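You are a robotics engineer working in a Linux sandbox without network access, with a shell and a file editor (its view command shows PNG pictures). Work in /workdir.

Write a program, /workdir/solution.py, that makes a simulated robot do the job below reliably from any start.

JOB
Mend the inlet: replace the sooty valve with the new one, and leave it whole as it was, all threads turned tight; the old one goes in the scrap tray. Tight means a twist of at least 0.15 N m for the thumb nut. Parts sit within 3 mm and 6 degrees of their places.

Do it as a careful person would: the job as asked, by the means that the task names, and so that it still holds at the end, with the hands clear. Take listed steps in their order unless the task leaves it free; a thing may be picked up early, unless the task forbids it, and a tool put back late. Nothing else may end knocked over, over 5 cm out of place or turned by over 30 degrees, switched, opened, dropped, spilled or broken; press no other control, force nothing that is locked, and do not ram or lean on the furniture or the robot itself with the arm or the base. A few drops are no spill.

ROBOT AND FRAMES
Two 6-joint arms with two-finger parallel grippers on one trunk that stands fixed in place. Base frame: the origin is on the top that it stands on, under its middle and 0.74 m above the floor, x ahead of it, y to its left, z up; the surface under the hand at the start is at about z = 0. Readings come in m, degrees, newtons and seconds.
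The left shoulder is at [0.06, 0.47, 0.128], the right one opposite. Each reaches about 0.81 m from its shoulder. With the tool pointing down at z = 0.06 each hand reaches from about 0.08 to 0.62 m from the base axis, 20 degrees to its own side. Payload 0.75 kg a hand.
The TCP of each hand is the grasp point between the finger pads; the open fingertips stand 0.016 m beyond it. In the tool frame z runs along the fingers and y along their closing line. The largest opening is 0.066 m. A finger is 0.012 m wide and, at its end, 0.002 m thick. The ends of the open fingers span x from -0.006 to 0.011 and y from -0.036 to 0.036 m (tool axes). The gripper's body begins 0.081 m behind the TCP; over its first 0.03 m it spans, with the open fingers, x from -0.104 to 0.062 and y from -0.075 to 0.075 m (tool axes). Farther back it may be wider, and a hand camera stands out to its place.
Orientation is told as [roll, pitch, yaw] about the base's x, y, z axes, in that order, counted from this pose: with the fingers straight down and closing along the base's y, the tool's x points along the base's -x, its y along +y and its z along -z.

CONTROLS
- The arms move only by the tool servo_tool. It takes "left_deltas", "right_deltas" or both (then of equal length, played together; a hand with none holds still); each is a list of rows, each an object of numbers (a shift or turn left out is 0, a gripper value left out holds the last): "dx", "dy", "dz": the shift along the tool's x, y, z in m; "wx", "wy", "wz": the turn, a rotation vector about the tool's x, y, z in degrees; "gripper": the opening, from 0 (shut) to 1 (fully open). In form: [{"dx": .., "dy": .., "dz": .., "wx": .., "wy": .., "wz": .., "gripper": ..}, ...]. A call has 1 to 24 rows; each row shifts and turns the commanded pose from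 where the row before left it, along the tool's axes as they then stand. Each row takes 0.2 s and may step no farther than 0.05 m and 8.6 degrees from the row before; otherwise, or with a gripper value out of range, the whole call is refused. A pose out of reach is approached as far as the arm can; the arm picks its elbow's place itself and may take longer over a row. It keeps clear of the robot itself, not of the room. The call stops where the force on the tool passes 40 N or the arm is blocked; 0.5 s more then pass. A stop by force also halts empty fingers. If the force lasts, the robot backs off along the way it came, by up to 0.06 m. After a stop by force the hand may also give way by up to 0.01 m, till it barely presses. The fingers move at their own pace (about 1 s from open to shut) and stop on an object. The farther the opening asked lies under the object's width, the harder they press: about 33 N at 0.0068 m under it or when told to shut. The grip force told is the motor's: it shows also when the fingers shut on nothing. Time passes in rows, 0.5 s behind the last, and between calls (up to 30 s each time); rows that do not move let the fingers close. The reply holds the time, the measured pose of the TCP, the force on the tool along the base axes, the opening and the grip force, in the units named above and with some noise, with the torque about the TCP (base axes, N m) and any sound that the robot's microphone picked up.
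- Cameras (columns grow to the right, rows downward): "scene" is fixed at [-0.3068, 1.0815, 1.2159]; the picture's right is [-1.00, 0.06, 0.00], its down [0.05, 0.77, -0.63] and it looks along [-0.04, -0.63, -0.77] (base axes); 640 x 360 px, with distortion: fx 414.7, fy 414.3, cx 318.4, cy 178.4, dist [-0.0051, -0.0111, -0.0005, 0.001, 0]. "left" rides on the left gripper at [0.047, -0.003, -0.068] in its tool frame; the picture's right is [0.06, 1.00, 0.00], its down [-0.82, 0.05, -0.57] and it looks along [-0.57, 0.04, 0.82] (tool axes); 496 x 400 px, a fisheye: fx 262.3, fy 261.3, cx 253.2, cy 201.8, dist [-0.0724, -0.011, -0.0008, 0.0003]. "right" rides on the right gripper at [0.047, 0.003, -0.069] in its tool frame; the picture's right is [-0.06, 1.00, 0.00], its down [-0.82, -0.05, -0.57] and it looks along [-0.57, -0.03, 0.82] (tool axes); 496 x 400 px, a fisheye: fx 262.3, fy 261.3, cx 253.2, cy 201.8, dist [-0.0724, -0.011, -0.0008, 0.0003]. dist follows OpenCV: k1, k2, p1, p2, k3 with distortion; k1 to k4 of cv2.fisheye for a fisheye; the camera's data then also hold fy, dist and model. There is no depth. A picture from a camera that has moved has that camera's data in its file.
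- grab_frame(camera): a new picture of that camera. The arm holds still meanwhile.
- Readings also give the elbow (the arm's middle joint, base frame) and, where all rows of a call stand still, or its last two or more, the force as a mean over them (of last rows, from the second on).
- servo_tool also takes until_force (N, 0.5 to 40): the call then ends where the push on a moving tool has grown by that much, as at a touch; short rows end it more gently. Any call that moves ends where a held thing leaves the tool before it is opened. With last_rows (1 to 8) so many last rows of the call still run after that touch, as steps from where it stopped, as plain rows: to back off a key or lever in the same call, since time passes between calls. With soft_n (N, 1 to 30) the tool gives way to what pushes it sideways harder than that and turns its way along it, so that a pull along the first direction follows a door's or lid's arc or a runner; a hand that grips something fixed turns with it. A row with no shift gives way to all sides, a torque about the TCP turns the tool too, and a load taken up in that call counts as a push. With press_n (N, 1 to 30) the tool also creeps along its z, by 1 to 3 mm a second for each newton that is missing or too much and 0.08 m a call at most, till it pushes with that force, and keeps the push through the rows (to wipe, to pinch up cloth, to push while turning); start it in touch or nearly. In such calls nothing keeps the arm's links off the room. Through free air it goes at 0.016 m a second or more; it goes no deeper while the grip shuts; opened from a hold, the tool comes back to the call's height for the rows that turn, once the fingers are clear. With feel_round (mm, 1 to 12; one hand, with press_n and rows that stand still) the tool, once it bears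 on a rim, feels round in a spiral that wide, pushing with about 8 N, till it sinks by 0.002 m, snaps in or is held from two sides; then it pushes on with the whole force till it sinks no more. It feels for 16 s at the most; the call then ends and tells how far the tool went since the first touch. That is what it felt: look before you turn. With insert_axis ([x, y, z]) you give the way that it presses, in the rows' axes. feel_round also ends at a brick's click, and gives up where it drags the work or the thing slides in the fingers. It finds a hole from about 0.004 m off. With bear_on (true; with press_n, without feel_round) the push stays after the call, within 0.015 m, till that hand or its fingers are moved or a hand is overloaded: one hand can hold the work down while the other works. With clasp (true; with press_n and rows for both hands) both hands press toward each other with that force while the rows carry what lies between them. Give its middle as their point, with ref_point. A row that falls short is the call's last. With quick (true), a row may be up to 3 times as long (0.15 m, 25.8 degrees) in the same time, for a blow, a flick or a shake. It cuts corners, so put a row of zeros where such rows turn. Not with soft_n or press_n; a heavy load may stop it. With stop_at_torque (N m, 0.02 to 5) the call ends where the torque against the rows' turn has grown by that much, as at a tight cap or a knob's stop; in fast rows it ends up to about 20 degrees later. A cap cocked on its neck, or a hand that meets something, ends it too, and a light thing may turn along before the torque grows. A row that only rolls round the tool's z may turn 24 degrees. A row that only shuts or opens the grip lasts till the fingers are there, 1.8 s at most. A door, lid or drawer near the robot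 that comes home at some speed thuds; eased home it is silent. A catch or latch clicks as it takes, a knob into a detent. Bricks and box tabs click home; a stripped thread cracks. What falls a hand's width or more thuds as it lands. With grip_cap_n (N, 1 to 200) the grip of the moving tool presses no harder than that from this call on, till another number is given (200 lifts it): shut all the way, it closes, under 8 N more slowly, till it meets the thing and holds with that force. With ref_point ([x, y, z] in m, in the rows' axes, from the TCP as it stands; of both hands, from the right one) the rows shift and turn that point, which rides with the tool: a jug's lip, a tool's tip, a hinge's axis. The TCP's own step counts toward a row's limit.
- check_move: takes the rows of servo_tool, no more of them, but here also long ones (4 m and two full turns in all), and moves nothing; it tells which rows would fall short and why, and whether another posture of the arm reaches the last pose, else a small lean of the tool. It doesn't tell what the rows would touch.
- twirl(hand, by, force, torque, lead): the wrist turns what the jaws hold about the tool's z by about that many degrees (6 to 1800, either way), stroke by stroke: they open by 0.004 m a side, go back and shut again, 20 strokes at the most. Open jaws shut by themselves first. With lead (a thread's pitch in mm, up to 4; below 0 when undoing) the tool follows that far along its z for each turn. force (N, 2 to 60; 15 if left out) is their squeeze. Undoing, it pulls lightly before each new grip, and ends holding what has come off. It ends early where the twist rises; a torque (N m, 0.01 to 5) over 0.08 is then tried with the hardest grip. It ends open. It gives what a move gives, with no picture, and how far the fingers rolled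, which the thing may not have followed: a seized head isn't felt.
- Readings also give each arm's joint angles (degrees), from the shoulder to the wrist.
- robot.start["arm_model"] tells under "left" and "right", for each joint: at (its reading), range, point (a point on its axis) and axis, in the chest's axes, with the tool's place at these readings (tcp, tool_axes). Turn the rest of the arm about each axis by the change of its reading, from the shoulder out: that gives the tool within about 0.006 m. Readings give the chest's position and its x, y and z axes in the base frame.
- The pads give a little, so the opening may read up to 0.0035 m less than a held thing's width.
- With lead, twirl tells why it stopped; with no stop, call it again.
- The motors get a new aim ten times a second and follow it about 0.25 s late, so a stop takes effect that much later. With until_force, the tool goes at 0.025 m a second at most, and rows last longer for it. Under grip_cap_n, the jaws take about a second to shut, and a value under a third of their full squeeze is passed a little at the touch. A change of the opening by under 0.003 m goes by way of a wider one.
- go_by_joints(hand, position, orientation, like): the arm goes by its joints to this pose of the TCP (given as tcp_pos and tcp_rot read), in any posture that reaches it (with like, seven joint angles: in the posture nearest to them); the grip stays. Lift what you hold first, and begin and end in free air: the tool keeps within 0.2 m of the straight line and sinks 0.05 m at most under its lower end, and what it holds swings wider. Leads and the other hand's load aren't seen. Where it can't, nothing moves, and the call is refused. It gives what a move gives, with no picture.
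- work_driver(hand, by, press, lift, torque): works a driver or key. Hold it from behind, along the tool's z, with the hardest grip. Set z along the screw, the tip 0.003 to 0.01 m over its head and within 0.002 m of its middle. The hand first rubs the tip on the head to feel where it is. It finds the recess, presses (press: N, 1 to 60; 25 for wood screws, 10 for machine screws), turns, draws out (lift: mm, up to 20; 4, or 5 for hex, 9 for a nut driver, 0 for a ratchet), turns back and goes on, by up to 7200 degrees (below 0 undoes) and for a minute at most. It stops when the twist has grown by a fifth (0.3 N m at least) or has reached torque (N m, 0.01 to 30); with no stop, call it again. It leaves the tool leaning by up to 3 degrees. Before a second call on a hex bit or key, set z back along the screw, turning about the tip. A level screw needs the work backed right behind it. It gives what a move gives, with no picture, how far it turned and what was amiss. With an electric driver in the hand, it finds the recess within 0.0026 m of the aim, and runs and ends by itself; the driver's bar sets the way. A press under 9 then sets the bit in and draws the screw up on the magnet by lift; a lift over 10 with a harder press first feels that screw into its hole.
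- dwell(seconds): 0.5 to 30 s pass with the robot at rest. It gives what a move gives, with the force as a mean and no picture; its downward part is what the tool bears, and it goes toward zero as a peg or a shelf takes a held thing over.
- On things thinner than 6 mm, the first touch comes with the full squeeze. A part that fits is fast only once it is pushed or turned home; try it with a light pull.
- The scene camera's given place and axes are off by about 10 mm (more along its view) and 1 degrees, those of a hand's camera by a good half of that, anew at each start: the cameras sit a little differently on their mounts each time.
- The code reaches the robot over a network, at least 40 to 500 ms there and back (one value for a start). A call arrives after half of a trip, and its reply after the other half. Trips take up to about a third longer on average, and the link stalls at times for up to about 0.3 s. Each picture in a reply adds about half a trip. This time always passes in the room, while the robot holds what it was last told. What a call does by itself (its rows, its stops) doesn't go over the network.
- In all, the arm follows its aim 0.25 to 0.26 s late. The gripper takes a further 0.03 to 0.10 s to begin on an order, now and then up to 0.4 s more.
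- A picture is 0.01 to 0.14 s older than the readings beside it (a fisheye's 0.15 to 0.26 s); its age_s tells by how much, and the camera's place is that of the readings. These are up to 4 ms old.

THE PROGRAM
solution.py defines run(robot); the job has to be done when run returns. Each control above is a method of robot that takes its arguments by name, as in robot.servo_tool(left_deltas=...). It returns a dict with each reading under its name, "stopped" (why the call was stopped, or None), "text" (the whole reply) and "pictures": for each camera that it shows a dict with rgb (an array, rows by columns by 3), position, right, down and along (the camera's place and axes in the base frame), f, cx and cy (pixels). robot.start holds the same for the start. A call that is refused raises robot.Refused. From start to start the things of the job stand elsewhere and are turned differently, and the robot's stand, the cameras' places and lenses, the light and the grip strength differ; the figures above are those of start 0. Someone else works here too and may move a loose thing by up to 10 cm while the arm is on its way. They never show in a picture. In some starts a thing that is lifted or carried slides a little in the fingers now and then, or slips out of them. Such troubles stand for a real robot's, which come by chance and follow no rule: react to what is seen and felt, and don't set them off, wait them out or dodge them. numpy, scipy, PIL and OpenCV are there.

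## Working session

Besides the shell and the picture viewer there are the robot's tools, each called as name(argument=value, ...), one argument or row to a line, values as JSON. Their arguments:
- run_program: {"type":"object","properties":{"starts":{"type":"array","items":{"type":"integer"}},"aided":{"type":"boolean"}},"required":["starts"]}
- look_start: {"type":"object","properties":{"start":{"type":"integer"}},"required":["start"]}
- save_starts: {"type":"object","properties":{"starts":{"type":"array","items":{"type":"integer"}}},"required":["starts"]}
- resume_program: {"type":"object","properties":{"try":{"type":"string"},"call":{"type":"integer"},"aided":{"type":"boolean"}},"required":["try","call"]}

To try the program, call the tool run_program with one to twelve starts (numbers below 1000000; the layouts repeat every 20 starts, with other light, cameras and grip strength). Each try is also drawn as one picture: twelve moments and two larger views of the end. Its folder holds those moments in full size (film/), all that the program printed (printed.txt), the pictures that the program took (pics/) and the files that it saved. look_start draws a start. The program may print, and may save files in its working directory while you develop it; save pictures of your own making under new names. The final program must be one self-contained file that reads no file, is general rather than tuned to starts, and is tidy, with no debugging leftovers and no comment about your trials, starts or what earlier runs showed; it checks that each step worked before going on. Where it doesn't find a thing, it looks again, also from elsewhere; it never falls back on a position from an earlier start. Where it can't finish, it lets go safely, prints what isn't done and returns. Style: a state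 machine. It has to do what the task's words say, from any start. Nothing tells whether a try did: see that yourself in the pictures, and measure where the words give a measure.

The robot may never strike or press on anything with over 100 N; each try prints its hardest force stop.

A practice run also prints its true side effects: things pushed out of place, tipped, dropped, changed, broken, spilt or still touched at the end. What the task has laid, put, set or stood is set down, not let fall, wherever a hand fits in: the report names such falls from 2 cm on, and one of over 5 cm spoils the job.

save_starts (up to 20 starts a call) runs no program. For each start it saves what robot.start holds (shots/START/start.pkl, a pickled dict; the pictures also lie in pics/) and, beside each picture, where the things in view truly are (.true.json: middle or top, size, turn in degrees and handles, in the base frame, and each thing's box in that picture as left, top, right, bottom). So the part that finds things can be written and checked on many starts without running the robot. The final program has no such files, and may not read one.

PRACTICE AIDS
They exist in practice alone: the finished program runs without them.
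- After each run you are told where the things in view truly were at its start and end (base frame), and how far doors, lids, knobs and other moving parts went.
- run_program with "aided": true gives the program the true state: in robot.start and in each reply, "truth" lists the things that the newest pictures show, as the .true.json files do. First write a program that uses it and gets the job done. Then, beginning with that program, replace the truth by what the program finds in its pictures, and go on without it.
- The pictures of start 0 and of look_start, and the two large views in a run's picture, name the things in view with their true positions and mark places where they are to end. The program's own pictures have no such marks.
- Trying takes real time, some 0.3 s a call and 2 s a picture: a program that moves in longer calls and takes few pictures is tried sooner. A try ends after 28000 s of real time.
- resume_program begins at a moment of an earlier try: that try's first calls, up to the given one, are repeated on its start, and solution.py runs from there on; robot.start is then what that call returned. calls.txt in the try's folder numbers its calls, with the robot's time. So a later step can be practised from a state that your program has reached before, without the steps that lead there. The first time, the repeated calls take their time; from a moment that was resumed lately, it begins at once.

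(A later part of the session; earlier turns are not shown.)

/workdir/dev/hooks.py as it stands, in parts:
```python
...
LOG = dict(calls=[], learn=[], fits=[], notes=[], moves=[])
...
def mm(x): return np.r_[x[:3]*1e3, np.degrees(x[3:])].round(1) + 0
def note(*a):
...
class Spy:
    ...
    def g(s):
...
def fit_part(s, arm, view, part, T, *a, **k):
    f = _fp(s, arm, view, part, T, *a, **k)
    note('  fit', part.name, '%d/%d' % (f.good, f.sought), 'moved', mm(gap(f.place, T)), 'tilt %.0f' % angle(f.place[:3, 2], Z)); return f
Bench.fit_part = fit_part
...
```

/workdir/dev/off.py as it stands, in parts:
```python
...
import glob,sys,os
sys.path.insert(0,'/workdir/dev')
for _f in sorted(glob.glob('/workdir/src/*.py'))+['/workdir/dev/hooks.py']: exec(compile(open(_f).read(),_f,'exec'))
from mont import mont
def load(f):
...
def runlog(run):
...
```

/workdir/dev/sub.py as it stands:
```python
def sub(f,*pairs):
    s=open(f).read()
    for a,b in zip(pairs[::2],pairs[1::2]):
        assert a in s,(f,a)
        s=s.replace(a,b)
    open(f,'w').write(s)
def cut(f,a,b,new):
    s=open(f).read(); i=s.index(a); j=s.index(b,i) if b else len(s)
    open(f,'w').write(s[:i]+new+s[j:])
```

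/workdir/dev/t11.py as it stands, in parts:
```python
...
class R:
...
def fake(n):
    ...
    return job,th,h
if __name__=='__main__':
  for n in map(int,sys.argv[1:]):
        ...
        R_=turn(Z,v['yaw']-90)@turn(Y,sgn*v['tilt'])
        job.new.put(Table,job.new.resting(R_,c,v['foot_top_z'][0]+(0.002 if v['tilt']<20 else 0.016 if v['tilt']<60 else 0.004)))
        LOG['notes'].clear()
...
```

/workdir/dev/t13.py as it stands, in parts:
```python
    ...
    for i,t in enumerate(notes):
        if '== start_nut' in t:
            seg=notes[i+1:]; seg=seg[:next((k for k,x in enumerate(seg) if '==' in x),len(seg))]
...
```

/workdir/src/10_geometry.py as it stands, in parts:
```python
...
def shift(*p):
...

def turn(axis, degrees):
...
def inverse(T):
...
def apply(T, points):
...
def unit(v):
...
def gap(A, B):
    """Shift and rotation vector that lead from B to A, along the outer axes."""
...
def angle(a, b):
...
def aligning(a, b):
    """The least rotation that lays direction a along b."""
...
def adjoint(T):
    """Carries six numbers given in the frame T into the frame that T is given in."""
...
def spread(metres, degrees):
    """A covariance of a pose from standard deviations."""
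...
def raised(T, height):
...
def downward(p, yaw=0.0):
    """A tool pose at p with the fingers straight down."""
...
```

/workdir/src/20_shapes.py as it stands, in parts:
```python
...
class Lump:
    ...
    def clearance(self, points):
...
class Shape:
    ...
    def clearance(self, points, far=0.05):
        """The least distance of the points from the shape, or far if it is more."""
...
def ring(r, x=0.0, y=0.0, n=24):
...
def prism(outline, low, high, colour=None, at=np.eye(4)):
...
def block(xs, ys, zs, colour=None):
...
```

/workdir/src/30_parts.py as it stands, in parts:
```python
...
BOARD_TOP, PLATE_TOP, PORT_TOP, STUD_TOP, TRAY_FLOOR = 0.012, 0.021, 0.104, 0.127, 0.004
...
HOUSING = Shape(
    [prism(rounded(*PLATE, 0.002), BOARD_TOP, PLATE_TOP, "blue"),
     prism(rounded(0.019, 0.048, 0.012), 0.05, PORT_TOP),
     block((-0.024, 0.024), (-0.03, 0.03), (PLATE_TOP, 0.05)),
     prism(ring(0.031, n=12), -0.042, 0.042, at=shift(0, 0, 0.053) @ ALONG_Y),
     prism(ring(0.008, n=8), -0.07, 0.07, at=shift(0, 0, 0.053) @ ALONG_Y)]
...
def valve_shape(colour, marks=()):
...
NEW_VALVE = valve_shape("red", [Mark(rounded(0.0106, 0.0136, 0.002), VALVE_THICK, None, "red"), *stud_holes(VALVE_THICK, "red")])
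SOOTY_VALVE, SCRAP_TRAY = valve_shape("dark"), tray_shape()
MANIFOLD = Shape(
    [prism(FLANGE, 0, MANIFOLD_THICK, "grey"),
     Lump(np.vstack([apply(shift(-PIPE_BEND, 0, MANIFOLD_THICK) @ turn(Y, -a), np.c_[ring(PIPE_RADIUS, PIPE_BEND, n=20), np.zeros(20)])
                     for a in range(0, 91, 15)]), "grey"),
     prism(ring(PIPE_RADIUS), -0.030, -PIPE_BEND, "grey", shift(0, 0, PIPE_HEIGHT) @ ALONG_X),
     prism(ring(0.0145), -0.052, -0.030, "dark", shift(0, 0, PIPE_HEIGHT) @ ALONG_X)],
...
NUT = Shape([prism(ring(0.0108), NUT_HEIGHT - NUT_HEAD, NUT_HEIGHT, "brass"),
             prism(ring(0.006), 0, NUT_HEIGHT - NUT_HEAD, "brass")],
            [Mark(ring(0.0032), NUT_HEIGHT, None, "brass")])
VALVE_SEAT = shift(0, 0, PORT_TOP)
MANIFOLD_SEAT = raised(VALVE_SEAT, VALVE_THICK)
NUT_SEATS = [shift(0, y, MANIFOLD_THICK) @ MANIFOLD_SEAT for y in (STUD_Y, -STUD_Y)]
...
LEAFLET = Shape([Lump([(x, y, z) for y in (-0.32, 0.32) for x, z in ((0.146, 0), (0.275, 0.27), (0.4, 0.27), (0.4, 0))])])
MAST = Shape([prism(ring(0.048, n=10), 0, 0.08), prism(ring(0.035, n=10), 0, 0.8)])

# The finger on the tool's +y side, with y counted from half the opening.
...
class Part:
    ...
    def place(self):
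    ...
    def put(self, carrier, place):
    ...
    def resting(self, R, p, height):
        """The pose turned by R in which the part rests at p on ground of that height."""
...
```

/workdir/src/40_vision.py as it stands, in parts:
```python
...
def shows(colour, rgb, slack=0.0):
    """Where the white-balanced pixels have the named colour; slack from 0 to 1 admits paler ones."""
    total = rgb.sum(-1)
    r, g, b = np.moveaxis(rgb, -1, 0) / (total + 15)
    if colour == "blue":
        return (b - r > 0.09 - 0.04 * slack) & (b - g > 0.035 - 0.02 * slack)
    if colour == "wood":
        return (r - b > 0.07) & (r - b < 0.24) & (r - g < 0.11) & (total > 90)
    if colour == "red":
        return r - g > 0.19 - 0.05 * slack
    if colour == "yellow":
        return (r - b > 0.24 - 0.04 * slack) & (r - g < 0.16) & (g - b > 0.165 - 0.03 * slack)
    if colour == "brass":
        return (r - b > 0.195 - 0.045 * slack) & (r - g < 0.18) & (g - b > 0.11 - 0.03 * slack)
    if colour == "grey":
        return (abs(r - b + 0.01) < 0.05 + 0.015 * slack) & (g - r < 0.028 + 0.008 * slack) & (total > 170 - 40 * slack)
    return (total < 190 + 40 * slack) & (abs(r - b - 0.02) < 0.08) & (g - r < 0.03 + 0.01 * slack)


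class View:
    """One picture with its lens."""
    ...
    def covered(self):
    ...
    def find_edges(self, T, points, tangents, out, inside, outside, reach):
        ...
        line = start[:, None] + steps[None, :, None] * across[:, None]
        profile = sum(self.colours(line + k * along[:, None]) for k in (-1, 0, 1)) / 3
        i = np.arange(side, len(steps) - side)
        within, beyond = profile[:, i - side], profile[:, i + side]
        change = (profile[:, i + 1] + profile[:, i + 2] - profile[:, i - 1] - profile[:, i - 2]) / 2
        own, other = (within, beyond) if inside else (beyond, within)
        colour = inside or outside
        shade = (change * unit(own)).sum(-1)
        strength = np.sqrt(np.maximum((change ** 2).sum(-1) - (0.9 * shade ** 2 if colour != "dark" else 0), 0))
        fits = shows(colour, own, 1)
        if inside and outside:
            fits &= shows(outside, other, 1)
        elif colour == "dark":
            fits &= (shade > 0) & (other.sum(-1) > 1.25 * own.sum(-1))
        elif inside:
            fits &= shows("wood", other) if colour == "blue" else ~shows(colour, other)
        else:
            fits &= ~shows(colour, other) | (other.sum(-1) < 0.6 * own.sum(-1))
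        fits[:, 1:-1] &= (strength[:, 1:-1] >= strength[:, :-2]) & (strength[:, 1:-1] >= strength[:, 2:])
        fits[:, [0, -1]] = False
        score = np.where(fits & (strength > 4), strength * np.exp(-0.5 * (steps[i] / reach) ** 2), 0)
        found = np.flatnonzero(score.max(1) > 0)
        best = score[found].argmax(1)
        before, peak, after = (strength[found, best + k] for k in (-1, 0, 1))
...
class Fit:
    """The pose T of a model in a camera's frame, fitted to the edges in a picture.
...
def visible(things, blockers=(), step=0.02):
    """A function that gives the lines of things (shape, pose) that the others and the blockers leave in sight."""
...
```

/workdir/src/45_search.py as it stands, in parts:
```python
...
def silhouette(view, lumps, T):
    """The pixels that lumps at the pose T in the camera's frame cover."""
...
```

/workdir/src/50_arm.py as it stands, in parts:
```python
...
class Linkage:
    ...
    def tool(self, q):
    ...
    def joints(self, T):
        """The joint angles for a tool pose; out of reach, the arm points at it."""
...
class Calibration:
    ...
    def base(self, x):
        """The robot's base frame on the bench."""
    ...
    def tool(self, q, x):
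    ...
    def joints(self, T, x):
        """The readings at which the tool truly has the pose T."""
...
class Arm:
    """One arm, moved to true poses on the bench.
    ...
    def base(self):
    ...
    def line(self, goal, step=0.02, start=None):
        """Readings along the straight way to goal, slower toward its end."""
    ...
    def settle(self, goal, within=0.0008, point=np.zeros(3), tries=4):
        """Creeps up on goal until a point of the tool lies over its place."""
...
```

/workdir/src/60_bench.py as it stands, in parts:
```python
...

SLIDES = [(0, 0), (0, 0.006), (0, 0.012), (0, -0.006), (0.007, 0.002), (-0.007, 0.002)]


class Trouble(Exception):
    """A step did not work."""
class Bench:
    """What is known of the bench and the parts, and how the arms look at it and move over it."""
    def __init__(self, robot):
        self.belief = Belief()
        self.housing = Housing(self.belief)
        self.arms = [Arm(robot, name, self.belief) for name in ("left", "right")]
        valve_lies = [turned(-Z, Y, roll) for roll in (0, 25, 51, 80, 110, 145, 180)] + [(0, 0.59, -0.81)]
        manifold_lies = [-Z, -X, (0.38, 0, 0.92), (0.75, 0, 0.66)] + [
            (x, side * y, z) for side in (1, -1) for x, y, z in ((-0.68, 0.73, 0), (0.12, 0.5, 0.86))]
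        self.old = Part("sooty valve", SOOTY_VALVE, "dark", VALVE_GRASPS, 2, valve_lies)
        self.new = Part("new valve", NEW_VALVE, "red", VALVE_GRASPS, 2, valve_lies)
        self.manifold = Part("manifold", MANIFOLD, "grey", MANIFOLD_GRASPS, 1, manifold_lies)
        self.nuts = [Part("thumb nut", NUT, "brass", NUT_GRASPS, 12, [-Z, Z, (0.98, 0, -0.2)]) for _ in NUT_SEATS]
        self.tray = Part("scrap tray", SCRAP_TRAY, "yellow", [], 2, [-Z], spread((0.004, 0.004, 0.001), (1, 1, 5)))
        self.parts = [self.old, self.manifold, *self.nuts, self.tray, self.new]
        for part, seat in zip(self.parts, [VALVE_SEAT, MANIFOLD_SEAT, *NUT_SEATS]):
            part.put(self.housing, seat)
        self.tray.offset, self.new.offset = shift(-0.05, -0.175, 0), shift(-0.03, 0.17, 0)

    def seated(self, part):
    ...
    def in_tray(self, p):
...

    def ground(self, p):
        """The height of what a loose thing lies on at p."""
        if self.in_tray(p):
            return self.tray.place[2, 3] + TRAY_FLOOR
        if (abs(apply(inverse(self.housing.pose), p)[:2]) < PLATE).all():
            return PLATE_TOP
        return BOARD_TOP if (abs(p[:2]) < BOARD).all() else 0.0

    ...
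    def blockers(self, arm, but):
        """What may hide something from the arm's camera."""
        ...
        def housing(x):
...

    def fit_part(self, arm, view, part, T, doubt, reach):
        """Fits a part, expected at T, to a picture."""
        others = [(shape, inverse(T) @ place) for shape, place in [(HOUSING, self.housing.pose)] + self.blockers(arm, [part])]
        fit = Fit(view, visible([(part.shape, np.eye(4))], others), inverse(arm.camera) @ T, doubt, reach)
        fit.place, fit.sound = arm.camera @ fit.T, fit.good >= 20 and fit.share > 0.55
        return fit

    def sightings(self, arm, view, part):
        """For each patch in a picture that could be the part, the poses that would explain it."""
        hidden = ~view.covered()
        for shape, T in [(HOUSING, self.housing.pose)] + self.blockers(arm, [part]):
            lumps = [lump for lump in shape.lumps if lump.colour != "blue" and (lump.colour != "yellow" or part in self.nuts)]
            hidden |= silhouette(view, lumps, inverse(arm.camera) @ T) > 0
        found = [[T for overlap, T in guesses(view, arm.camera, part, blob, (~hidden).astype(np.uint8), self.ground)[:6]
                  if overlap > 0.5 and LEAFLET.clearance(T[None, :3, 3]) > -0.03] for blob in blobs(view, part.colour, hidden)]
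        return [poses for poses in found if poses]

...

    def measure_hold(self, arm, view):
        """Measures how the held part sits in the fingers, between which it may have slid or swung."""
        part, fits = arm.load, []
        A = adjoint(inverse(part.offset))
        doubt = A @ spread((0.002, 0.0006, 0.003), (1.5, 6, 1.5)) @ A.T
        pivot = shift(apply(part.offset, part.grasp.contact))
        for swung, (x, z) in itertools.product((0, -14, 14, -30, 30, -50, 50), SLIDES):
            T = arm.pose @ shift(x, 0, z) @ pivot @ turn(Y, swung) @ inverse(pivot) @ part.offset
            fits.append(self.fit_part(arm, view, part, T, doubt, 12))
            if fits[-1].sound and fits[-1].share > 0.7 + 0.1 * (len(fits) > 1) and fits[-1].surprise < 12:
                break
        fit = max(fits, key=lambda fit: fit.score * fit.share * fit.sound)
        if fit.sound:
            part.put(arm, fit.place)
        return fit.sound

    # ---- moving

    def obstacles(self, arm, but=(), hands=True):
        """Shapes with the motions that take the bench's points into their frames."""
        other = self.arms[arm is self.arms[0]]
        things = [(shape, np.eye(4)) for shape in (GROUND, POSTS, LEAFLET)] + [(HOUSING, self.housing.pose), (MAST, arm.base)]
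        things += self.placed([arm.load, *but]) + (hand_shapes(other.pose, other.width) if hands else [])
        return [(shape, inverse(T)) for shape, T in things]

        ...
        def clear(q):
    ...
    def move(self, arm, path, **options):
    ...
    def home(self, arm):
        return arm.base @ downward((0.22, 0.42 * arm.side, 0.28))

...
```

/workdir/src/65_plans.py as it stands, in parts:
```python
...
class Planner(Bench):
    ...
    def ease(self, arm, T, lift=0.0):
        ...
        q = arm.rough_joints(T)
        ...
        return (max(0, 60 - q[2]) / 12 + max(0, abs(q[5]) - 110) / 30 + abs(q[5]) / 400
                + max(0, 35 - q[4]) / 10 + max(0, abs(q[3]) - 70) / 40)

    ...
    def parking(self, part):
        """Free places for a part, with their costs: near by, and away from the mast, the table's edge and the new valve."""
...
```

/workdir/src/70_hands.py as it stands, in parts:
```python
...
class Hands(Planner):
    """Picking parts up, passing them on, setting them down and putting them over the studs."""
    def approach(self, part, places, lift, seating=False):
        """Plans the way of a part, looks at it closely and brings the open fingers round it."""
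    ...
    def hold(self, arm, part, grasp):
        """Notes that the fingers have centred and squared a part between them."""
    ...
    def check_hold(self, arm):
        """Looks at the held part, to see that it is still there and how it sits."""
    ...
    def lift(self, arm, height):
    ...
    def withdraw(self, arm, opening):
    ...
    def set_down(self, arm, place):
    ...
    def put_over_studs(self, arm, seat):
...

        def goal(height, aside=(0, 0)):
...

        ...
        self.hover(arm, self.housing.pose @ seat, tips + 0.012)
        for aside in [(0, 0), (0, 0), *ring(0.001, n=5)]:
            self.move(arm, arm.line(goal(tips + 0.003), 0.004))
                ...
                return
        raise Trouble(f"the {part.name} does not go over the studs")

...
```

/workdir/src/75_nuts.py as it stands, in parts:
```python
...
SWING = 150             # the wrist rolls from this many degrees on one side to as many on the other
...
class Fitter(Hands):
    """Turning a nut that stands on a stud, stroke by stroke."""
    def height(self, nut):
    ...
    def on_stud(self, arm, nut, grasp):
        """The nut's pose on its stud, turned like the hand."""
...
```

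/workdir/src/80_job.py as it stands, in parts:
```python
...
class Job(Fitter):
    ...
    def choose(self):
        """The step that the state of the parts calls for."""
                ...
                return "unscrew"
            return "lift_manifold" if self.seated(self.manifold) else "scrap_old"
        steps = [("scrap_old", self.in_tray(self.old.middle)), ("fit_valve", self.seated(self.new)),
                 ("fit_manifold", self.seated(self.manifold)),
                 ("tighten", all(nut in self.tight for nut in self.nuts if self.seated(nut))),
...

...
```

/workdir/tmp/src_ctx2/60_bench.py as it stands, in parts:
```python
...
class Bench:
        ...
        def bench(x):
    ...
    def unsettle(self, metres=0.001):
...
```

View /workdir/tmp/m.png

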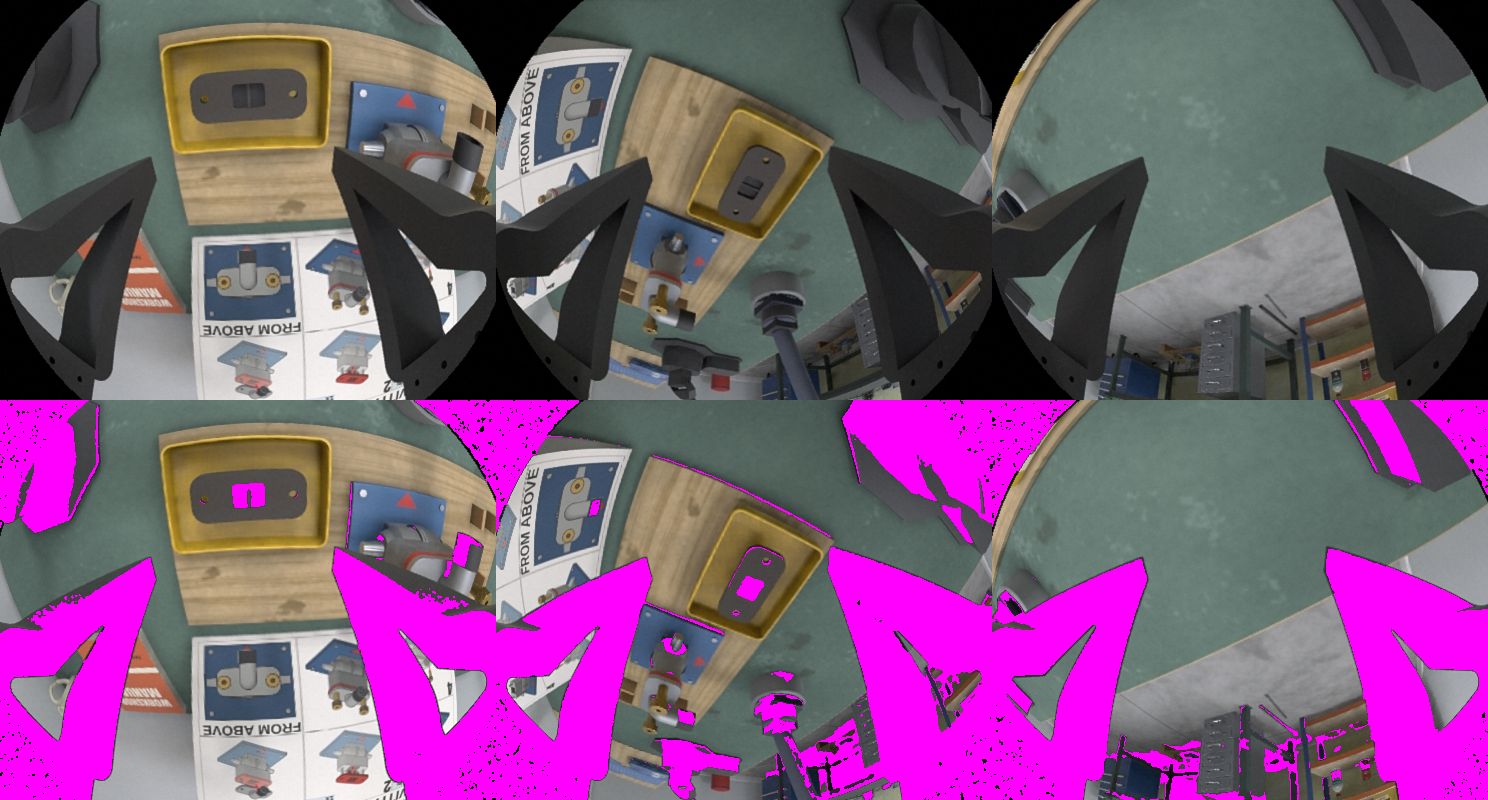

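```bash
cd /workdir && python3 - <<'E'
import sys; sys.path.insert(0,'/workdir/dev')
from sub import sub,cut
f='src/40_vision.py'
sub(f,'''    return (total < 190 + 40 * slack) &''','''    if colour == "soot":
        return (abs(r - b - 0.02) < 0.045 + 0.025 * slack) & (g - r < 0.012 + 0.012 * slack) & (total < 330 + 40 * slack)
    return (total < 190 + 40 * slack) &''',
'''(0.9 * shade ** 2 if colour != "dark" else 0), 0))''','''0.9 * shade ** 2 * (colour not in ("dark", "soot")), 0))''',
'''        elif inside:
''','''        elif colour == "soot":
            fits &= ~shows(colour, other) | (other.sum(-1) > 1.25 * own.sum(-1))
        elif inside:
''')
f='src/30_parts.py'
sub(f,'valve_shape("dark")','valve_shape("soot")',
'''MAST = Shape([prism(ring(0.048, n=10), 0, 0.08), prism(ring(0.035, n=10), 0, 0.8)])
''','''# In the base frame: the mast, the feet of the arms, and the wall beside the bench.
STAND = Shape([prism(ring(0.048, n=10), 0, 0.08), prism(ring(0.035, n=10), 0, 0.8), block((-0.5, 1), (-0.8, -0.63), (0, 0.8))]
              + [lump for y in (-0.47, 0.47) for lump in (prism(ring(0.112, 0.06, y, 10), 0, 0.03), prism(ring(0.08, 0.06, y, 10), 0, 0.17),
                                                         block((-0.15, 0.06), (y - 0.06, y + 0.06), (0, 0.08)))])
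''')
f='src/60_bench.py'
sub(f,'"sooty valve", SOOTY_VALVE, "dark"','"sooty valve", SOOTY_VALVE, "soot"','(MAST, arm.base)','(STAND, arm.base)',
'for shape, T in [(HOUSING, self.housing.pose)] + self.blockers(arm, [part]):\n            lumps','for shape, T in [(HOUSING, self.housing.pose), (STAND, arm.base)] + self.blockers(arm, [part]):\n            lumps',
'if overlap > 0.5 and LEAFLET.clearance(T[None, :3, 3]) > -0.03]','if overlap > 0.5 and self.open_ground(T[:3, 3])]',
'''    def ground(self, p):''','''    def open_ground(self, p):
        """Whether p lies over the free part of the table."""
        x, y, z = apply(inverse(self.arms[0].base), p)
        return -0.13 < x < 0.6 and abs(y) < 0.6 and STAND.clearance(np.array([[x, y, 0.01]])) > 0 and LEAFLET.clearance(p[None]) > -0.03

    def ground(self, p):''',
'downward((0.22, 0.42 * arm.side, 0.28))','downward((0.3, 0.46 * arm.side, 0.29))',
'''SLIDES = [(0, 0), (0, 0.006), (0, 0.012), (0, -0.006), (0.007, 0.002), (-0.007, 0.002)]


''','')
cut(f,'    def fit_part(self','    def sightings','''    def fit_part(self, arm, view, part, T, doubt, reach, start=np.eye(4)):
        """Fits a part, expected at T, to a picture; start is the first guess of how far it is off."""
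        others = [(shape, inverse(T @ start) @ place) for shape, place in [(HOUSING, self.housing.pose)] + self.blockers(arm, [part])]
        prior = inverse(arm.camera) @ T
        fit = Fit(view, visible([(part.shape, np.eye(4))], others), prior, doubt, reach, prior @ start)
        fit.place, fit.sound = arm.camera @ fit.T, fit.good >= 20 and fit.share > 0.55
        return fit

''')
cut(f,'    def measure_hold','    # ---- moving','''    def measure_hold(self, arm, view):
        """Measures how the held part sits in the fingers, between which it may have slid or swung."""
        part = arm.load
        pinch = inverse(part.offset) @ shift(apply(part.offset, part.grasp.contact))

        def attempt(metres, degrees, start=np.eye(4)):
            doubt = adjoint(pinch) @ spread(metres, degrees) @ adjoint(pinch).T
            return self.fit_part(arm, view, part, part.place, doubt, 12, pinch @ start @ inverse(pinch))

        best = attempt((0.002, 0.0006, 0.003), (1.5, 6, 1.5))
        if not best.sound or best.share < 0.68 or best.surprise > 12:
            slides = [(0, 0, 0.003), (0, 0, 0.01), (0, 0, -0.005), (0.007, 0, 0.003), (-0.007, 0, 0.003)]
            for swung, slide in itertools.product((0, -18, 18, -40, 40), slides):
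                fit = attempt((0.005, 0.0008, 0.008), (2, 15, 2), shift(slide) @ turn(Y, swung))
                if fit.sound and fit.score > best.score + 4 * best.sound:
                    best = fit
                if best.sound and best.share > 0.8:
                    break
        if best.sound:
            part.put(arm, best.place)
        return best.sound

''')
f='src/70_hands.py'
cut(f,'        for aside in [(0, 0), (0, 0)','        raise Trouble(f"the {part.name} does not go over','''        for aside in [(0, 0), *ring(0.0012, n=7)[[0, 3, 6, 2, 5, 1, 4]], *ring(0.0022, n=7)]:
            self.move(arm, arm.line(goal(tips + 0.003), 0.004))
            if not self.check_hold(arm).shows_load:
                raise Trouble(f"the {part.name} is not seen in the fingers")
            arm.settle(goal(tips + 0.002, aside), 0.0005, part.offset[:3, 3], 6)
            note('over', mm(gap(part.place, self.housing.pose @ raised(seat, tips))))
            self.move(arm, arm.line(goal(tips - 0.0055, aside), 0.002), touching=True)
            self.housing.unsettle(0.0005)
            felt, seen = part.place[2, 3], self.check_hold(arm).shows_load
            note('seen', mm(gap(part.place, self.housing.pose @ raised(seat, tips))), 'felt %.1f' % (1000 * (felt - STUD_TOP)))
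            if seen and max(felt, part.place[2, 3]) < STUD_TOP - 0.002:
                return
''')
sub('src/65_plans.py','+ max(0, abs(q[3]) - 70) / 40)','+ max(0, abs(q[3]) - 70) / 40 + max(0, abs(q[0]) - 100) / 10)')
sub('dev/hooks.py','''    note('  fit', part.name,''','''    LOG['fits'][-1].update(part=part.name, gains=arm.gains, sound=f.sound)
    if f.sound or not (a[2:] or part.lost): note('  fit', part.name,''')
E
cat > dev/t14.py <<'E'
"""colour statistics of part interiors: python3 dev/t14.py RUNS"""
from off import *
import collections
S=collections.defaultdict(list)
shapes={'sooty valve':SOOTY_VALVE,'new valve':NEW_VALVE,'manifold':MANIFOLD,'thumb nut':NUT}
for r in sys.argv[1:]:
  for d in sorted(glob.glob('runs/%s*'%r)):
    L=runlog(d[5:]); st=sorted(glob.glob(d+'/state_*.pkl'))[2]
    try: job,_=load(st); G={a.name:a.gains for a in job.arms}
    except Exception as e: print(d,e); continue
    names=[x.split('fit ')[1] for x in L['notes'] if ' fit ' in x and '/' in x]
    k=0
    for f in L['fits']:
        if not f['id']: continue
        nm=f.get('part')
        if nm is None and k<len(names) and ' %d/%d '%(f['good'],f['sought']) in names[k]:
            nm=names[k].split(' %d/'%f['good'])[0]; k+=1
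        if nm in shapes and f['good']>30 and f['good']>.7*f['sought']:
            v=View(L['pics'][f['id'][0]],G[f['id'][1]]); sh=shapes[nm]
            m=cv2.erode(silhouette(v,sh.lumps[:1],f['T']),np.ones((7,7)))>0
            px=v.rgb[m&v.covered()]
            if len(px)>30:
                c=np.median(px,0); t=c.sum(); rr,g,b=c/(t+15); S[nm].append((t,rr-b,rr-g,g-b,shows({'sooty valve':'soot','new valve':'red','manifold':'grey','thumb nut':'brass'}[nm],px).mean()))
for k,v in S.items():
    v=np.array(v); print(k,len(v)); print(np.percentile(v,[0,5,50,95,100],axis=0).T.round(3))
E
python3 dev/t14.py 013
```

```text
new valve 88
[[130.608 160.78  238.881 355.561 380.045]
 [  0.224   0.244   0.315   0.365   0.376]
 [  0.225   0.244   0.301   0.341   0.352]
 [ -0.004  -0.      0.016   0.028   0.036]
 [  0.745   0.785   0.912   0.999   1.   ]]
thumb nut 163
[[ 93.679 111.688 190.039 325.666 420.481]
 [  0.196   0.209   0.235   0.272   0.288]
 [  0.067   0.071   0.081   0.1     0.105]
 [  0.125   0.132   0.155   0.183   0.195]
 [  0.584   0.811   0.892   0.953   0.989]]
manifold 54
[[125.917 130.077 209.534 337.876 365.009]
 [ -0.026  -0.021  -0.01    0.009   0.021]
 [ -0.007  -0.006  -0.001   0.009   0.011]
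 [ -0.019  -0.016  -0.01    0.006   0.01 ]
 [  0.4     0.418   0.559   0.932   0.946]]
sooty valve 34
[[ 86.904  95.079 147.178 184.618 196.93 ]
 [ -0.011   0.006   0.026   0.034   0.036]
 [ -0.009   0.004   0.016   0.023   0.026]
 [ -0.002  -0.001   0.01    0.014   0.014]
 [  0.58    0.779   0.928   0.953   0.96 ]]
```

```bash
cd /workdir && python3 - <<'E'
import sys; sys.path.insert(0,'/workdir/dev')
from sub import sub,cut
sub('src/40_vision.py','(total > 170 - 40 * slack)','(total > 115 - 25 * slack)','(r - b > 0.195 - 0.045 * slack)','(r - b > 0.185 - 0.035 * slack)')
E
cat > dev/mock.py <<'E'
"""kinematic mock: python3 dev/mock.py layouts N.. | drop PART seed count"""
from off import *
import off,pickle,json,time
from t11 import fake
class V: anchored=True; shows_load=True; hints=[]
WAY=[0]
def follow(s,path,touching=False,opening=None):
    for q in path:
        if s.load: WAY[0]+=np.linalg.norm((s.tool(q)-s.pose)[:3,3])
        s.q=np.array(q)
    s.aim=s.q.copy()
    if opening is not None: s.width=opening
    return True
def grip(s,o,f=0): s.width=o; s.squeeze=0; return True
def roll(s,to,*a,**k): s.q=np.r_[s.q[:5],np.radians(to)]; s.aim=s.q.copy(); return True
Arm.follow,Arm.grip,Arm.roll=follow,grip,roll
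Bench.look=lambda s,arm,view=None:V()
Bench.locate=lambda s,a,v,p:True
Bench.measure_hold=lambda s,a,v:True
class F: sound=True
def fp(s,a,v,p,T,*x): f=F(); f.place=T; return f
Bench.fit_part=fp
def foh(s,a,v,p): p.put(s.housing,p.place); return True
Bench.find_on_housing=foh
def close(s,arm,part,g): arm.width=g.width-.0005; s.hold(arm,part,g)
Hands.close=close
def td(s,arm,goal,b): arm.follow(arm.line(goal)); return True
Hands.touch_down=td
def take_off(s,nut):
    [(arm,g,_)],place=s.approach(nut,s.parking(nut),.02); arm.roll(-SWING)
    nut.put(arm,raised(s.on_stud(arm,nut,g),.0)); close(s,arm,nut,g); s.lift(arm,.027); s.set_down(arm,place)
def run_down(s,nut):
    [(arm,g,_)],_=s.approach(nut,[(0,nut.place)],0); nut.offset=raised(nut.offset,-s.height(nut)); s.withdraw(arm,.03); return True
Fitter.take_off,Fitter.run_down=take_off,run_down
Fitter.turn_on=lambda s,a,n:a.roll(SWING)
off.dumps=lambda o:b''
os.makedirs('/tmp/mock',exist_ok=True)
def layout(n,sgn=1):
    os.chdir('/workdir'); job,th,h=fake(n); os.chdir('/tmp/mock'); v=th['new valve']; c=np.array(v['centre'])-h
    job.new.put(Table,job.new.resting(turn(Z,v['yaw']-90)@turn(Y,sgn*v['tilt']),c,v['foot_top_z'][0]+(0.002 if v['tilt']<20 else 0.016 if v['tilt']<60 else 0.004)))
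    for a in job.arms: a.follow([a.joints(job.home(a))])
    return job
def go(job,stop=lambda s:False):
    out=[]; LOG['notes'].clear()
    while True:
        st=job.choose()
        if st=='inspect' or stop(st): return out
        WAY[0]=0; t=time.process_time()
        try: getattr(job,st)(); 
        except Trouble as e: return out+['%s FAIL %s'%(st,e)]
        if st!='tighten': out.append('%s %.2f'%(st[:9],WAY[0]))
if __name__=='__main__' and sys.argv[1]=='layouts':
    for n in map(int,sys.argv[2:]):
        job=layout(n,1 if n<100 else -1); t=time.process_time(); o=go(job)
        print(n,job.arms[0].base[:2,3].round(2),' '.join(x.split(' ',1)[1] for x in o),'|',' '.join(x.split(' to ')[1].split(' cpu')[0] for x in LOG['notes'] if ' plan ' in x)[:48].replace('.',''),'%.0fs'%(time.process_time()-t),flush=True)
E
(python3 dev/mock.py layouts 0 1 2 3 4 5 6 7 8 9 > tmp/a.txt 2>&1 &  python3 dev/mock.py layouts 10 11 12 13 14 15 16 17 18 19 > tmp/b.txt 2>&1; wait); cat tmp/a.txt tmp/b.txt | cut -c1-190
```

```text
0 [-0.26  0.08] 0.42 0.26 0.47 0.33 0.41 0.49 0.41 0.29 | [-165 -160 0] [70 -160 12] [14 -330 0]  15s
1 [-0.21 -0.02] 0.41 0.26 0.47 0.33 0.57 0.45 0.43 0.29 | [0 330 0] [70 -160 12] [14 -330 0] [-50 19s
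2 [-0.21  0.03] 0.33 0.42 0.48 0.33 0.49 0.50 0.36 0.44 | [70 -160 12] [70 -330 0] [84 330 0] [-5 19s
3 [-0.31 -0.02] 0.41 0.30 0.44 0.33 0.56 0.43 0.40 0.29 | [70 330 0] [70 -160 12] [-196 -240 0] [ 17s
4 [-0.31 -0.02] 0.37 0.30 0.32 0.33 0.49 0.35 0.40 0.29 | [-210 200 0] [70 -160 12] [-151 80 0] [ 16s
5 [-0.31  0.03] 0.41 0.34 0.32 0.35 0.43 0.35 0.43 0.37 | [0 330 0] [-165 -160 0] [84 -160 12] [- 13s
6 [-0.36 -0.02] 0.40 0.34 0.47 0.33 0.42 0.49 0.39 0.33 | [-210 240 0] [-165 -160 0] [14 330 0] [ 11s
7 [-0.21  0.03] 0.33 0.42 0.44 0.33 0.82 0.43 0.36 0.44 | [70 -160 12] [70 -330 0] [-151 280 0] [ 21s
8 [-0.31 -0.02] 0.37 0.30 0.48 0.33 0.54 0.46 0.40 0.29 | [-210 200 0] [70 -160 12] [84 330 0] [- 13s
9 [-0.26 -0.02] 0.41 0.30 0.44 0.32 0.45 0.43 0.43 0.29 | [0 330 0] [70 -160 12] [-151 280 0] [-5 13s
10 [-0.36 -0.02] 0.35 0.34 0.31 0.33 0.56 0.33 0.37 0.33 | [-210 160 0] [-165 -160 0] [-151 -40 0] 18s
11 [-0.26  0.03] 0.41 0.26 0.47 0.33 0.64 0.49 0.43 0.29 | [0 330 0] [70 -160 12] [14 -330 0] [-50 17s
12 [-0.31  0.08] 0.38 0.30 0.47 0.35 0.66 0.48 0.37 0.29 | [-165 -120 0] [70 -160 12] [14 -330 0]  17s
13 [-0.31 -0.02] 0.41 0.30 0.44 0.33 0.71 0.43 0.43 0.29 | [0 330 0] [70 -160 12] [-196 -240 0] [- 18s
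14 [-0.31  0.03] 0.44 0.26 0.47 0.35 0.45 0.49 0.37 0.36 | [-165 -160 0] [70 -160 12] [14 -330 0]  13s
15 [-0.26  0.03] 0.53 0.26 0.47 0.33 0.73 0.49 0.36 0.36 | [-165 -200 0] [70 -160 12] [14 -330 0]  18s
16 [-0.26 -0.02] 0.37 0.30 0.47 0.32 0.62 0.49 0.39 0.29 | [-165 240 0] [70 -160 12] [14 330 0] [- 19s
17 [-0.26  0.03] 0.41 0.26 0.47 0.33 0.43 0.49 0.43 0.29 | [0 330 0] [70 -160 12] [14 -330 0] [-50 13s
18 [-0.26 -0.02] 0.41 0.30 0.44 0.32 0.45 0.43 0.43 0.29 | [0 330 0] [70 -160 12] [-151 280 0] [-5 13s
19 [-0.26 -0.02] 0.41 0.30 0.47 0.32 0.58 0.49 0.40 0.29 | [70 330 0] [70 -160 12] [14 -330 0] [-5 17s
```

```bash
cd /workdir && cat >> dev/mock.py <<'E'
def stable(part,com):
    h=ConvexHull(part.shape.corners); eq=np.unique(h.equations.round(3),axis=0); out=[]
    # roll from random directions down to a local minimum of the centre's height
    rng=np.random.default_rng(0); P=part.shape.corners-com
    from scipy.optimize import minimize
    for _ in range(150):
        d=unit(rng.normal(size=3))
        for s in np.geomspace(.1,.002,400):
            c=unit(d+s*rng.normal(size=(12,3))); hh=(P@c.T).max(0)
            if hh.min()<(P@d).max(): d=c[hh.argmin()]
        for o in out:
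            if angle(o[0],d)<6: o[1]+=1; break
        else: out.append([d,1])
    return sorted(out,key=lambda o:-o[1])
COM=dict(nut=(0,0,.025),manifold=(-.008,0,.011),new=(0,0,0),old=(0,0,0))
def scenario(kind,rng,lies):
    n=int(rng.integers(20)); job=layout(n); H=job.housing
    for p in job.nuts+[job.manifold]:
        c,T=min(job.parking(p),key=lambda o:o[0]+rng.random()*.5); p.put(Table,T)
    if kind!='old': job.old.put(Table,job.tray.place@job.old.resting(np.eye(4),(0,0),TRAY_FLOOR))
    if kind in('nut','manifold'): job.new.put(H,VALVE_SEAT)
    if kind=='nut':
        job.manifold.put(H,MANIFOLD_SEAT)
        if rng.random()<.5: job.nuts[1].put(H,NUT_SEATS[rng.integers(2)]); job.tight.append(job.nuts[1])
    part=job.nuts[0] if kind=='nut' else getattr(job,kind)
    w=np.array([l[1] for l in lies],float)
    while True:
        d=lies[rng.choice(len(lies),p=w/w.sum())][0]
        if kind=='nut': d=np.array([np.hypot(*d[:2]),0,d[2]])
        p=np.r_[rng.uniform(-.22,.14),rng.uniform(-.33,.33 if kind!='old' else .1),0]
        T=part.resting(turn(Z,rng.uniform(0,360))@aligning(d,-Z),p,job.ground(p)); part.put(Table,T)
        pts=apply(T,part.skin)
        if job.open_ground(p) and min(s.clearance(apply(b,pts)) for s,b in job.obstacles(job.arms[0],[part]))>-.0005 and not(kind=='old' and job.in_tray(p)): return n,job,part,p,d
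if __name__=='__main__' and sys.argv[1]=='drop':
    kind=sys.argv[2]; job=layout(0); lies=stable(job.nuts[0] if kind=='nut' else getattr(job,kind),np.array(COM[kind]))
    if kind!='nut': print([(l[0].round(2).tolist(),l[1]) for l in lies])
    ok=hand=0
    for seed in range(int(sys.argv[3]),int(sys.argv[4])):
        n,job,part,p,d=scenario(kind,np.random.default_rng(seed),lies); k=[0]
        want=dict(nut='start_nut',manifold='fit_manifold',new='fit_valve',old='scrap_old')[kind]
        o=go(job,lambda st:job.seated(part) or (kind=='old' and job.in_tray(part.middle)))
        plans=[x for x in LOG['notes'] if ' plan ' in x]
        if 'FAIL' in o[-1]: print(seed,'L%d'%n,(p[:2]*1000).round(),'down',d.round(2),'z->',part.place[:3,2].round(1),o[-1][:70],flush=True)
        else: ok+=1; hand+=any('left' in x and 'right' in x for x in plans)
    print(kind,'ok',ok,'handovers',hand)
E
(python3 dev/mock.py drop nut 0 80 > tmp/a.txt 2>&1 &  (python3 dev/mock.py drop manifold 0 25; python3 dev/mock.py drop new 0 20; python3 dev/mock.py drop old 0 20) > tmp/b.txt 2>&1; wait); cat tmp/a.txt tmp/b.txt | cut -c1-260
```

```text
0 L17 [ 80. 189.] down [0. 0. 1.] z-> [ 0.5 -0.9  0.1] start_nut FAIL the left arm finds no clear way
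1 L9 [ 88. 238.] down [0. 0. 1.] z-> [ 0. -0. -1.] start_nut FAIL no hand can take the thumb nut as it lies
3 L16 [-18. -66.] down [ 0.98  0.   -0.19] z-> [-0.7 -0.6  0.2] start_nut FAIL no hand can take the thumb nut as it lies
5 L13 [-37.   4.] down [ 1.  0. -0.] z-> [0.1 1.  0. ] start_nut FAIL no hand can take the thumb nut as it lies
6 L8 [-144.  -33.] down [ 0.98  0.   -0.19] z-> [ 1.  -0.1  0.2] start_nut FAIL no hand can take the thumb nut as it lies
7 L18 [-8. 69.] down [ 1.  0. -0.] z-> [-0.6 -0.8  0. ] start_nut FAIL no hand can take the thumb nut as it lies
8 L14 [-86. -64.] down [0. 0. 1.] z-> [-0.  0. -1.] start_nut FAIL no hand can take the thumb nut as it lies
10 L15 [ 97. -50.] down [ 0.98  0.   -0.19] z-> [ 0.5 -0.8  0.2] start_nut FAIL no hand can take the thumb nut as it lies
11 L2 [  92. -245.] down [ 1.  0. -0.] z-> [-1.   0.2  0. ] start_nut FAIL no hand can take the thumb nut as it lies
13 L17 [-29. 102.] down [ 0.98  0.   -0.19] z-> [0.5 0.8 0.2] start_nut FAIL no hand can take the thumb nut as it lies
15 L18 [-148. -160.] down [ 0.98  0.   -0.19] z-> [-0.7  0.7  0.2] start_nut FAIL no hand can take the thumb nut as it lies
16 L10 [ 137. -102.] down [ 0.98  0.   -0.19] z-> [-0.2 -1.   0.2] start_nut FAIL no hand can take the thumb nut as it lies
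19 L11 [  78. -236.] down [0. 0. 1.] z-> [-0. -0. -1.] start_nut FAIL no hand can take the thumb nut as it lies
20 L17 [ -59. -129.] down [ 0.98  0.   -0.19] z-> [1.  0.2 0.2] start_nut FAIL no hand can take the thumb nut as it lies
21 L6 [102. 201.] down [ 1.  0. -0.] z-> [0.7 0.7 0. ] start_nut FAIL no hand can take the thumb nut as it lies
22 L15 [-2. 62.] down [ 0.98  0.   -0.19] z-> [-1.   0.1  0.2] start_nut FAIL no hand can take the thumb nut as it lies
23 L0 [116.  52.] down [ 0.98  0.   -0.19] z-> [-1.  -0.1  0.2] start_nut FAIL no hand can take the thumb nut as it lies
26 L17 [ -5. 328.] down [ 0.98  0.   -0.19] z-> [0.8 0.  0.6] start_nut FAIL the left arm finds no clear way
27 L0 [-79. 121.] down [1. 0. 0.] z-> [-0.3  1.  -0. ] start_nut FAIL no hand can take the thumb nut as it lies
29 L18 [-111.   -6.] down [ 0.98  0.   -0.19] z-> [0.7 0.7 0.2] start_nut FAIL no hand can take the thumb nut as it lies
32 L17 [ 119. -106.] down [ 0.98  0.   -0.19] z-> [ 1.  -0.1  0.2] start_nut FAIL no hand can take the thumb nut as it lies
36 L7 [  66. -143.] down [ 1.  0. -0.] z-> [-0.8 -0.7  0. ] start_nut FAIL no hand can take the thumb nut as it lies
40 L11 [-161. -295.] down [ 0.98  0.   -0.19] z-> [-1.   0.1  0.2] start_nut FAIL no hand can take the thumb nut as it lies
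42 L1 [-108.  219.] down [ 0.98  0.   -0.19] z-> [ 0.3 -0.9  0.2] start_nut FAIL no hand can take the thumb nut as it lies
44 L13 [ 42. -41.] down [ 0.98  0.   -0.19] z-> [-0.3 -0.9  0.2] start_nut FAIL no hand can take the thumb nut as it lies
45 L18 [-185.  206.] down [ 0.98  0.   -0.19] z-> [0.8 0.  0.6] start_nut FAIL the left arm finds no clear way
46 L10 [113. 184.] down [0. 0. 1.] z-> [-0.  0. -1.] start_nut FAIL no hand can take the thumb nut as it lies
47 L1 [ 91. 292.] down [ 0.98  0.   -0.19] z-> [ 1.  -0.2  0.2] start_nut FAIL no hand can take the thumb nut as it lies
48 L2 [ 96. -51.] down [ 0.98  0.   -0.19] z-> [0.8 0.5 0.2] start_nut FAIL no hand can take the thumb nut as it lies
51 L7 [-96.  37.] down [ 1.  0. -0.] z-> [-0.6 -0.8  0. ] start_nut FAIL no hand can take the thumb nut as it lies
52 L19 [-84.  93.] down [ 0.98  0.   -0.19] z-> [ 1.  -0.1  0.2] start_nut FAIL the right arm finds no clear way
53 L15 [-158.   71.] down [ 0.98  0.   -0.19] z-> [-0.9  0.5  0.2] start_nut FAIL no hand can take the thumb nut as it lies
54 L6 [-146.  276.] down [ 0.98  0.   -0.19] z-> [-0.8  0.5  0.2] start_nut FAIL no hand can take the thumb nut as it lies
56 L7 [-13. 181.] down [0. 0. 1.] z-> [ 0.5 -0.9  0.1] start_nut FAIL the left arm finds no clear way
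61 L8 [-215. -258.] down [ 0.98  0.   -0.19] z-> [0.8 0.  0.6] start_nut FAIL the right arm finds no clear way
62 L8 [ -85. -138.] down [ 0.98  0.   -0.19] z-> [ 0.5 -0.8  0.2] start_nut FAIL no hand can take the thumb nut as it lies
63 L9 [-176.   47.] down [ 0.98  0.   -0.19] z-> [1.  0.1 0.2] start_nut FAIL no hand can take the thumb nut as it lies
64 L10 [-150.  263.] down [ 1.  0. -0.] z-> [0.8 0.  0.6] start_nut FAIL the left arm finds no clear way
65 L3 [-173.   34.] down [ 0.98  0.   -0.19] z-> [1.  0.  0.2] start_nut FAIL no hand can take the thumb nut as it lies
66 L18 [112. -10.] down [ 0.98  0.   -0.19] z-> [0.  1.  0.2] start_nut FAIL no hand can take the thumb nut as it lies
67 L15 [-147. -268.] down [0. 0. 1.] z-> [-0. -0. -1.] start_nut FAIL no hand can take the thumb nut as it lies
69 L1 [-139.  -13.] down [ 0.98  0.   -0.19] z-> [0.7 0.7 0.2] start_nut FAIL no hand can take the thumb nut as it lies
71 L19 [-62. 249.] down [ 1.  0. -0.] z-> [0.8 0.  0.6] start_nut FAIL the left arm finds no clear way
72 L19 [-99.  19.] down [ 0.98  0.   -0.19] z-> [-0.8 -0.6  0.2] start_nut FAIL no hand can take the thumb nut as it lies
73 L16 [-61. -33.] down [ 0.98  0.   -0.19] z-> [1.  0.2 0.2] start_nut FAIL no hand can take the thumb nut as it lies
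76 L11 [ 69. 236.] down [ 1.  0. -0.] z-> [-0.8  0.6  0. ] start_nut FAIL no hand can take the thumb nut as it lies
78 L14 [-102.    2.] down [ 1.  0. -0.] z-> [0.8 0.  0.6] start_nut FAIL the right arm finds no clear way
nut ok 33 handovers 22
[([-0.0, -0.0, -1.0], 79), ([0.75, 0.0, 0.66], 71)]
0 L17 [-190.  220.] down [0.75 0.   0.66] z-> [ 0.2 -0.7 -0.7] fit_manifold FAIL no hand can take the manifold as it lies
1 L9 [-211.  114.] down [0.75 0.   0.66] z-> [ 0.7 -0.4 -0.7] fit_manifold FAIL no hand can take the manifold as it lies
2 L16 [-179. -317.] down [0.75 0.   0.66] z-> [ 0.4 -0.7 -0.7] fit_manifold FAIL no hand can take the manifold as it lies
6 L8 [107. 177.] down [0.75 0.   0.66] z-> [-0.7 -0.2 -0.7] fit_manifold FAIL no hand can take the manifold as it lies
12 L12 [-140.  295.] down [-0. -0. -1.] z-> [-0.  0.  1.] fit_manifold FAIL no hand can take the manifold as it lies
13 L17 [114. 294.] down [0.75 0.   0.66] z-> [ 0.5 -0.5 -0.7] fit_manifold FAIL no hand can take the manifold as it lies
14 L3 [-168.  260.] down [0.75 0.   0.66] z-> [ 0.2  0.7 -0.7] fit_manifold FAIL no hand can take the manifold as it lies
16 L10 [-111.  325.] down [0.75 0.   0.66] z-> [-0.4  0.6 -0.7] fit_manifold FAIL no hand can take the manifold as it lies
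20 L17 [-116.  -35.] down [0.75 0.   0.66] z-> [-0.3  0.7 -0.7] fit_manifold FAIL no hand can take the manifold as it lies
22 L15 [-99. 126.] down [0.75 0.   0.66] z-> [-0.3 -0.7 -0.7] fit_manifold FAIL no hand can take the manifold as it lies
23 L0 [ -30. -306.] down [0.75 0.   0.66] z-> [-0.2 -0.7 -0.7] fit_manifold FAIL no hand can take the manifold as it lies
24 L7 [-103.  149.] down [0.75 0.   0.66] z-> [ 0.3  0.7 -0.7] fit_manifold FAIL no hand can take the manifold as it lies
manifold ok 13 handovers 1
[([-0.0, -0.0, 1.0], 55), ([0.78, 0.0, -0.63], 54), ([-0.78, 0.0, -0.63], 41)]
1 L9 [ 10. 201.] down [-0. -0.  1.] z-> [-0. -0. -1.] fit_valve FAIL no hand can take the new valve as it lies
3 L16 [  89. -246.] down [-0. -0.  1.] z-> [ 0. -0. -1.] fit_valve FAIL no hand can take the new valve as it lies
4 L14 [109.  25.] down [-0. -0.  1.] z-> [-0.  0. -1.] fit_valve FAIL no hand can take the new valve as it lies
5 L13 [-215.  286.] down [-0. -0.  1.] z-> [-0. -0. -1.] fit_valve FAIL no hand can take the new valve as it lies
7 L18 [-206.  248.] down [-0. -0.  1.] z-> [ 0.  0. -1.] fit_valve FAIL no hand can take the new valve as it lies
8 L14 [-197.  -84.] down [-0. -0.  1.] z-> [ 0. -0. -1.] fit_valve FAIL no hand can take the new valve as it lies
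9 L8 [-104.  146.] down [ 0.78  0.   -0.63] z-> [-0.1 -0.5  0.9] fit_valve FAIL the left arm finds no clear way
10 L15 [ 56. 322.] down [-0. -0.  1.] z-> [-0.  0. -1.] fit_valve FAIL no hand can take the new valve as it lies
11 L2 [ 69. 242.] down [-0. -0.  1.] z-> [-0. -0. -1.] fit_valve FAIL no hand can take the new valve as it lies
12 L12 [103.   0.] down [-0. -0.  1.] z-> [ 0. -0. -1.] fit_valve FAIL no hand can take the new valve as it lies
17 L14 [-95.  32.] down [-0.78  0.   -0.63] z-> [0.8 0.  0.6] fit_valve FAIL the left arm finds no clear way
18 L17 [-212. -241.] down [-0. -0.  1.] z-> [-0.  0. -1.] fit_valve FAIL no hand can take the new valve as it lies
new ok 8 handovers 8
[([-0.0, -0.0, 1.0], 55), ([0.78, 0.0, -0.63], 54), ([-0.78, 0.0, -0.63], 41)]
3 L16 [ -87. -293.] down [-0. -0.  1.] z-> [-0. -0. -1.] scrap_old FAIL no hand can take the sooty valve as it lies
4 L14 [109. -99.] down [-0. -0.  1.] z-> [-0.  0. -1.] scrap_old FAIL no hand can take the sooty valve as it lies
5 L13 [-215.   71.] down [-0. -0.  1.] z-> [-0. -0. -1.] scrap_old FAIL no hand can take the sooty valve as it lies
8 L14 [-197. -170.] down [-0. -0.  1.] z-> [ 0. -0. -1.] scrap_old FAIL no hand can take the sooty valve as it lies
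12 L12 [ 103. -115.] down [-0. -0.  1.] z-> [ 0. -0. -1.] scrap_old FAIL no hand can take the sooty valve as it lies
17 L14 [ -91. -326.] down [-0. -0.  1.] z-> [ 0.  0. -1.] scrap_old FAIL no hand can take the sooty valve as it lies
18 L17 [-212. -272.] down [-0. -0.  1.] z-> [-0.  0. -1.] scrap_old FAIL no hand can take the sooty valve as it lies
old ok 13 handovers 1
```

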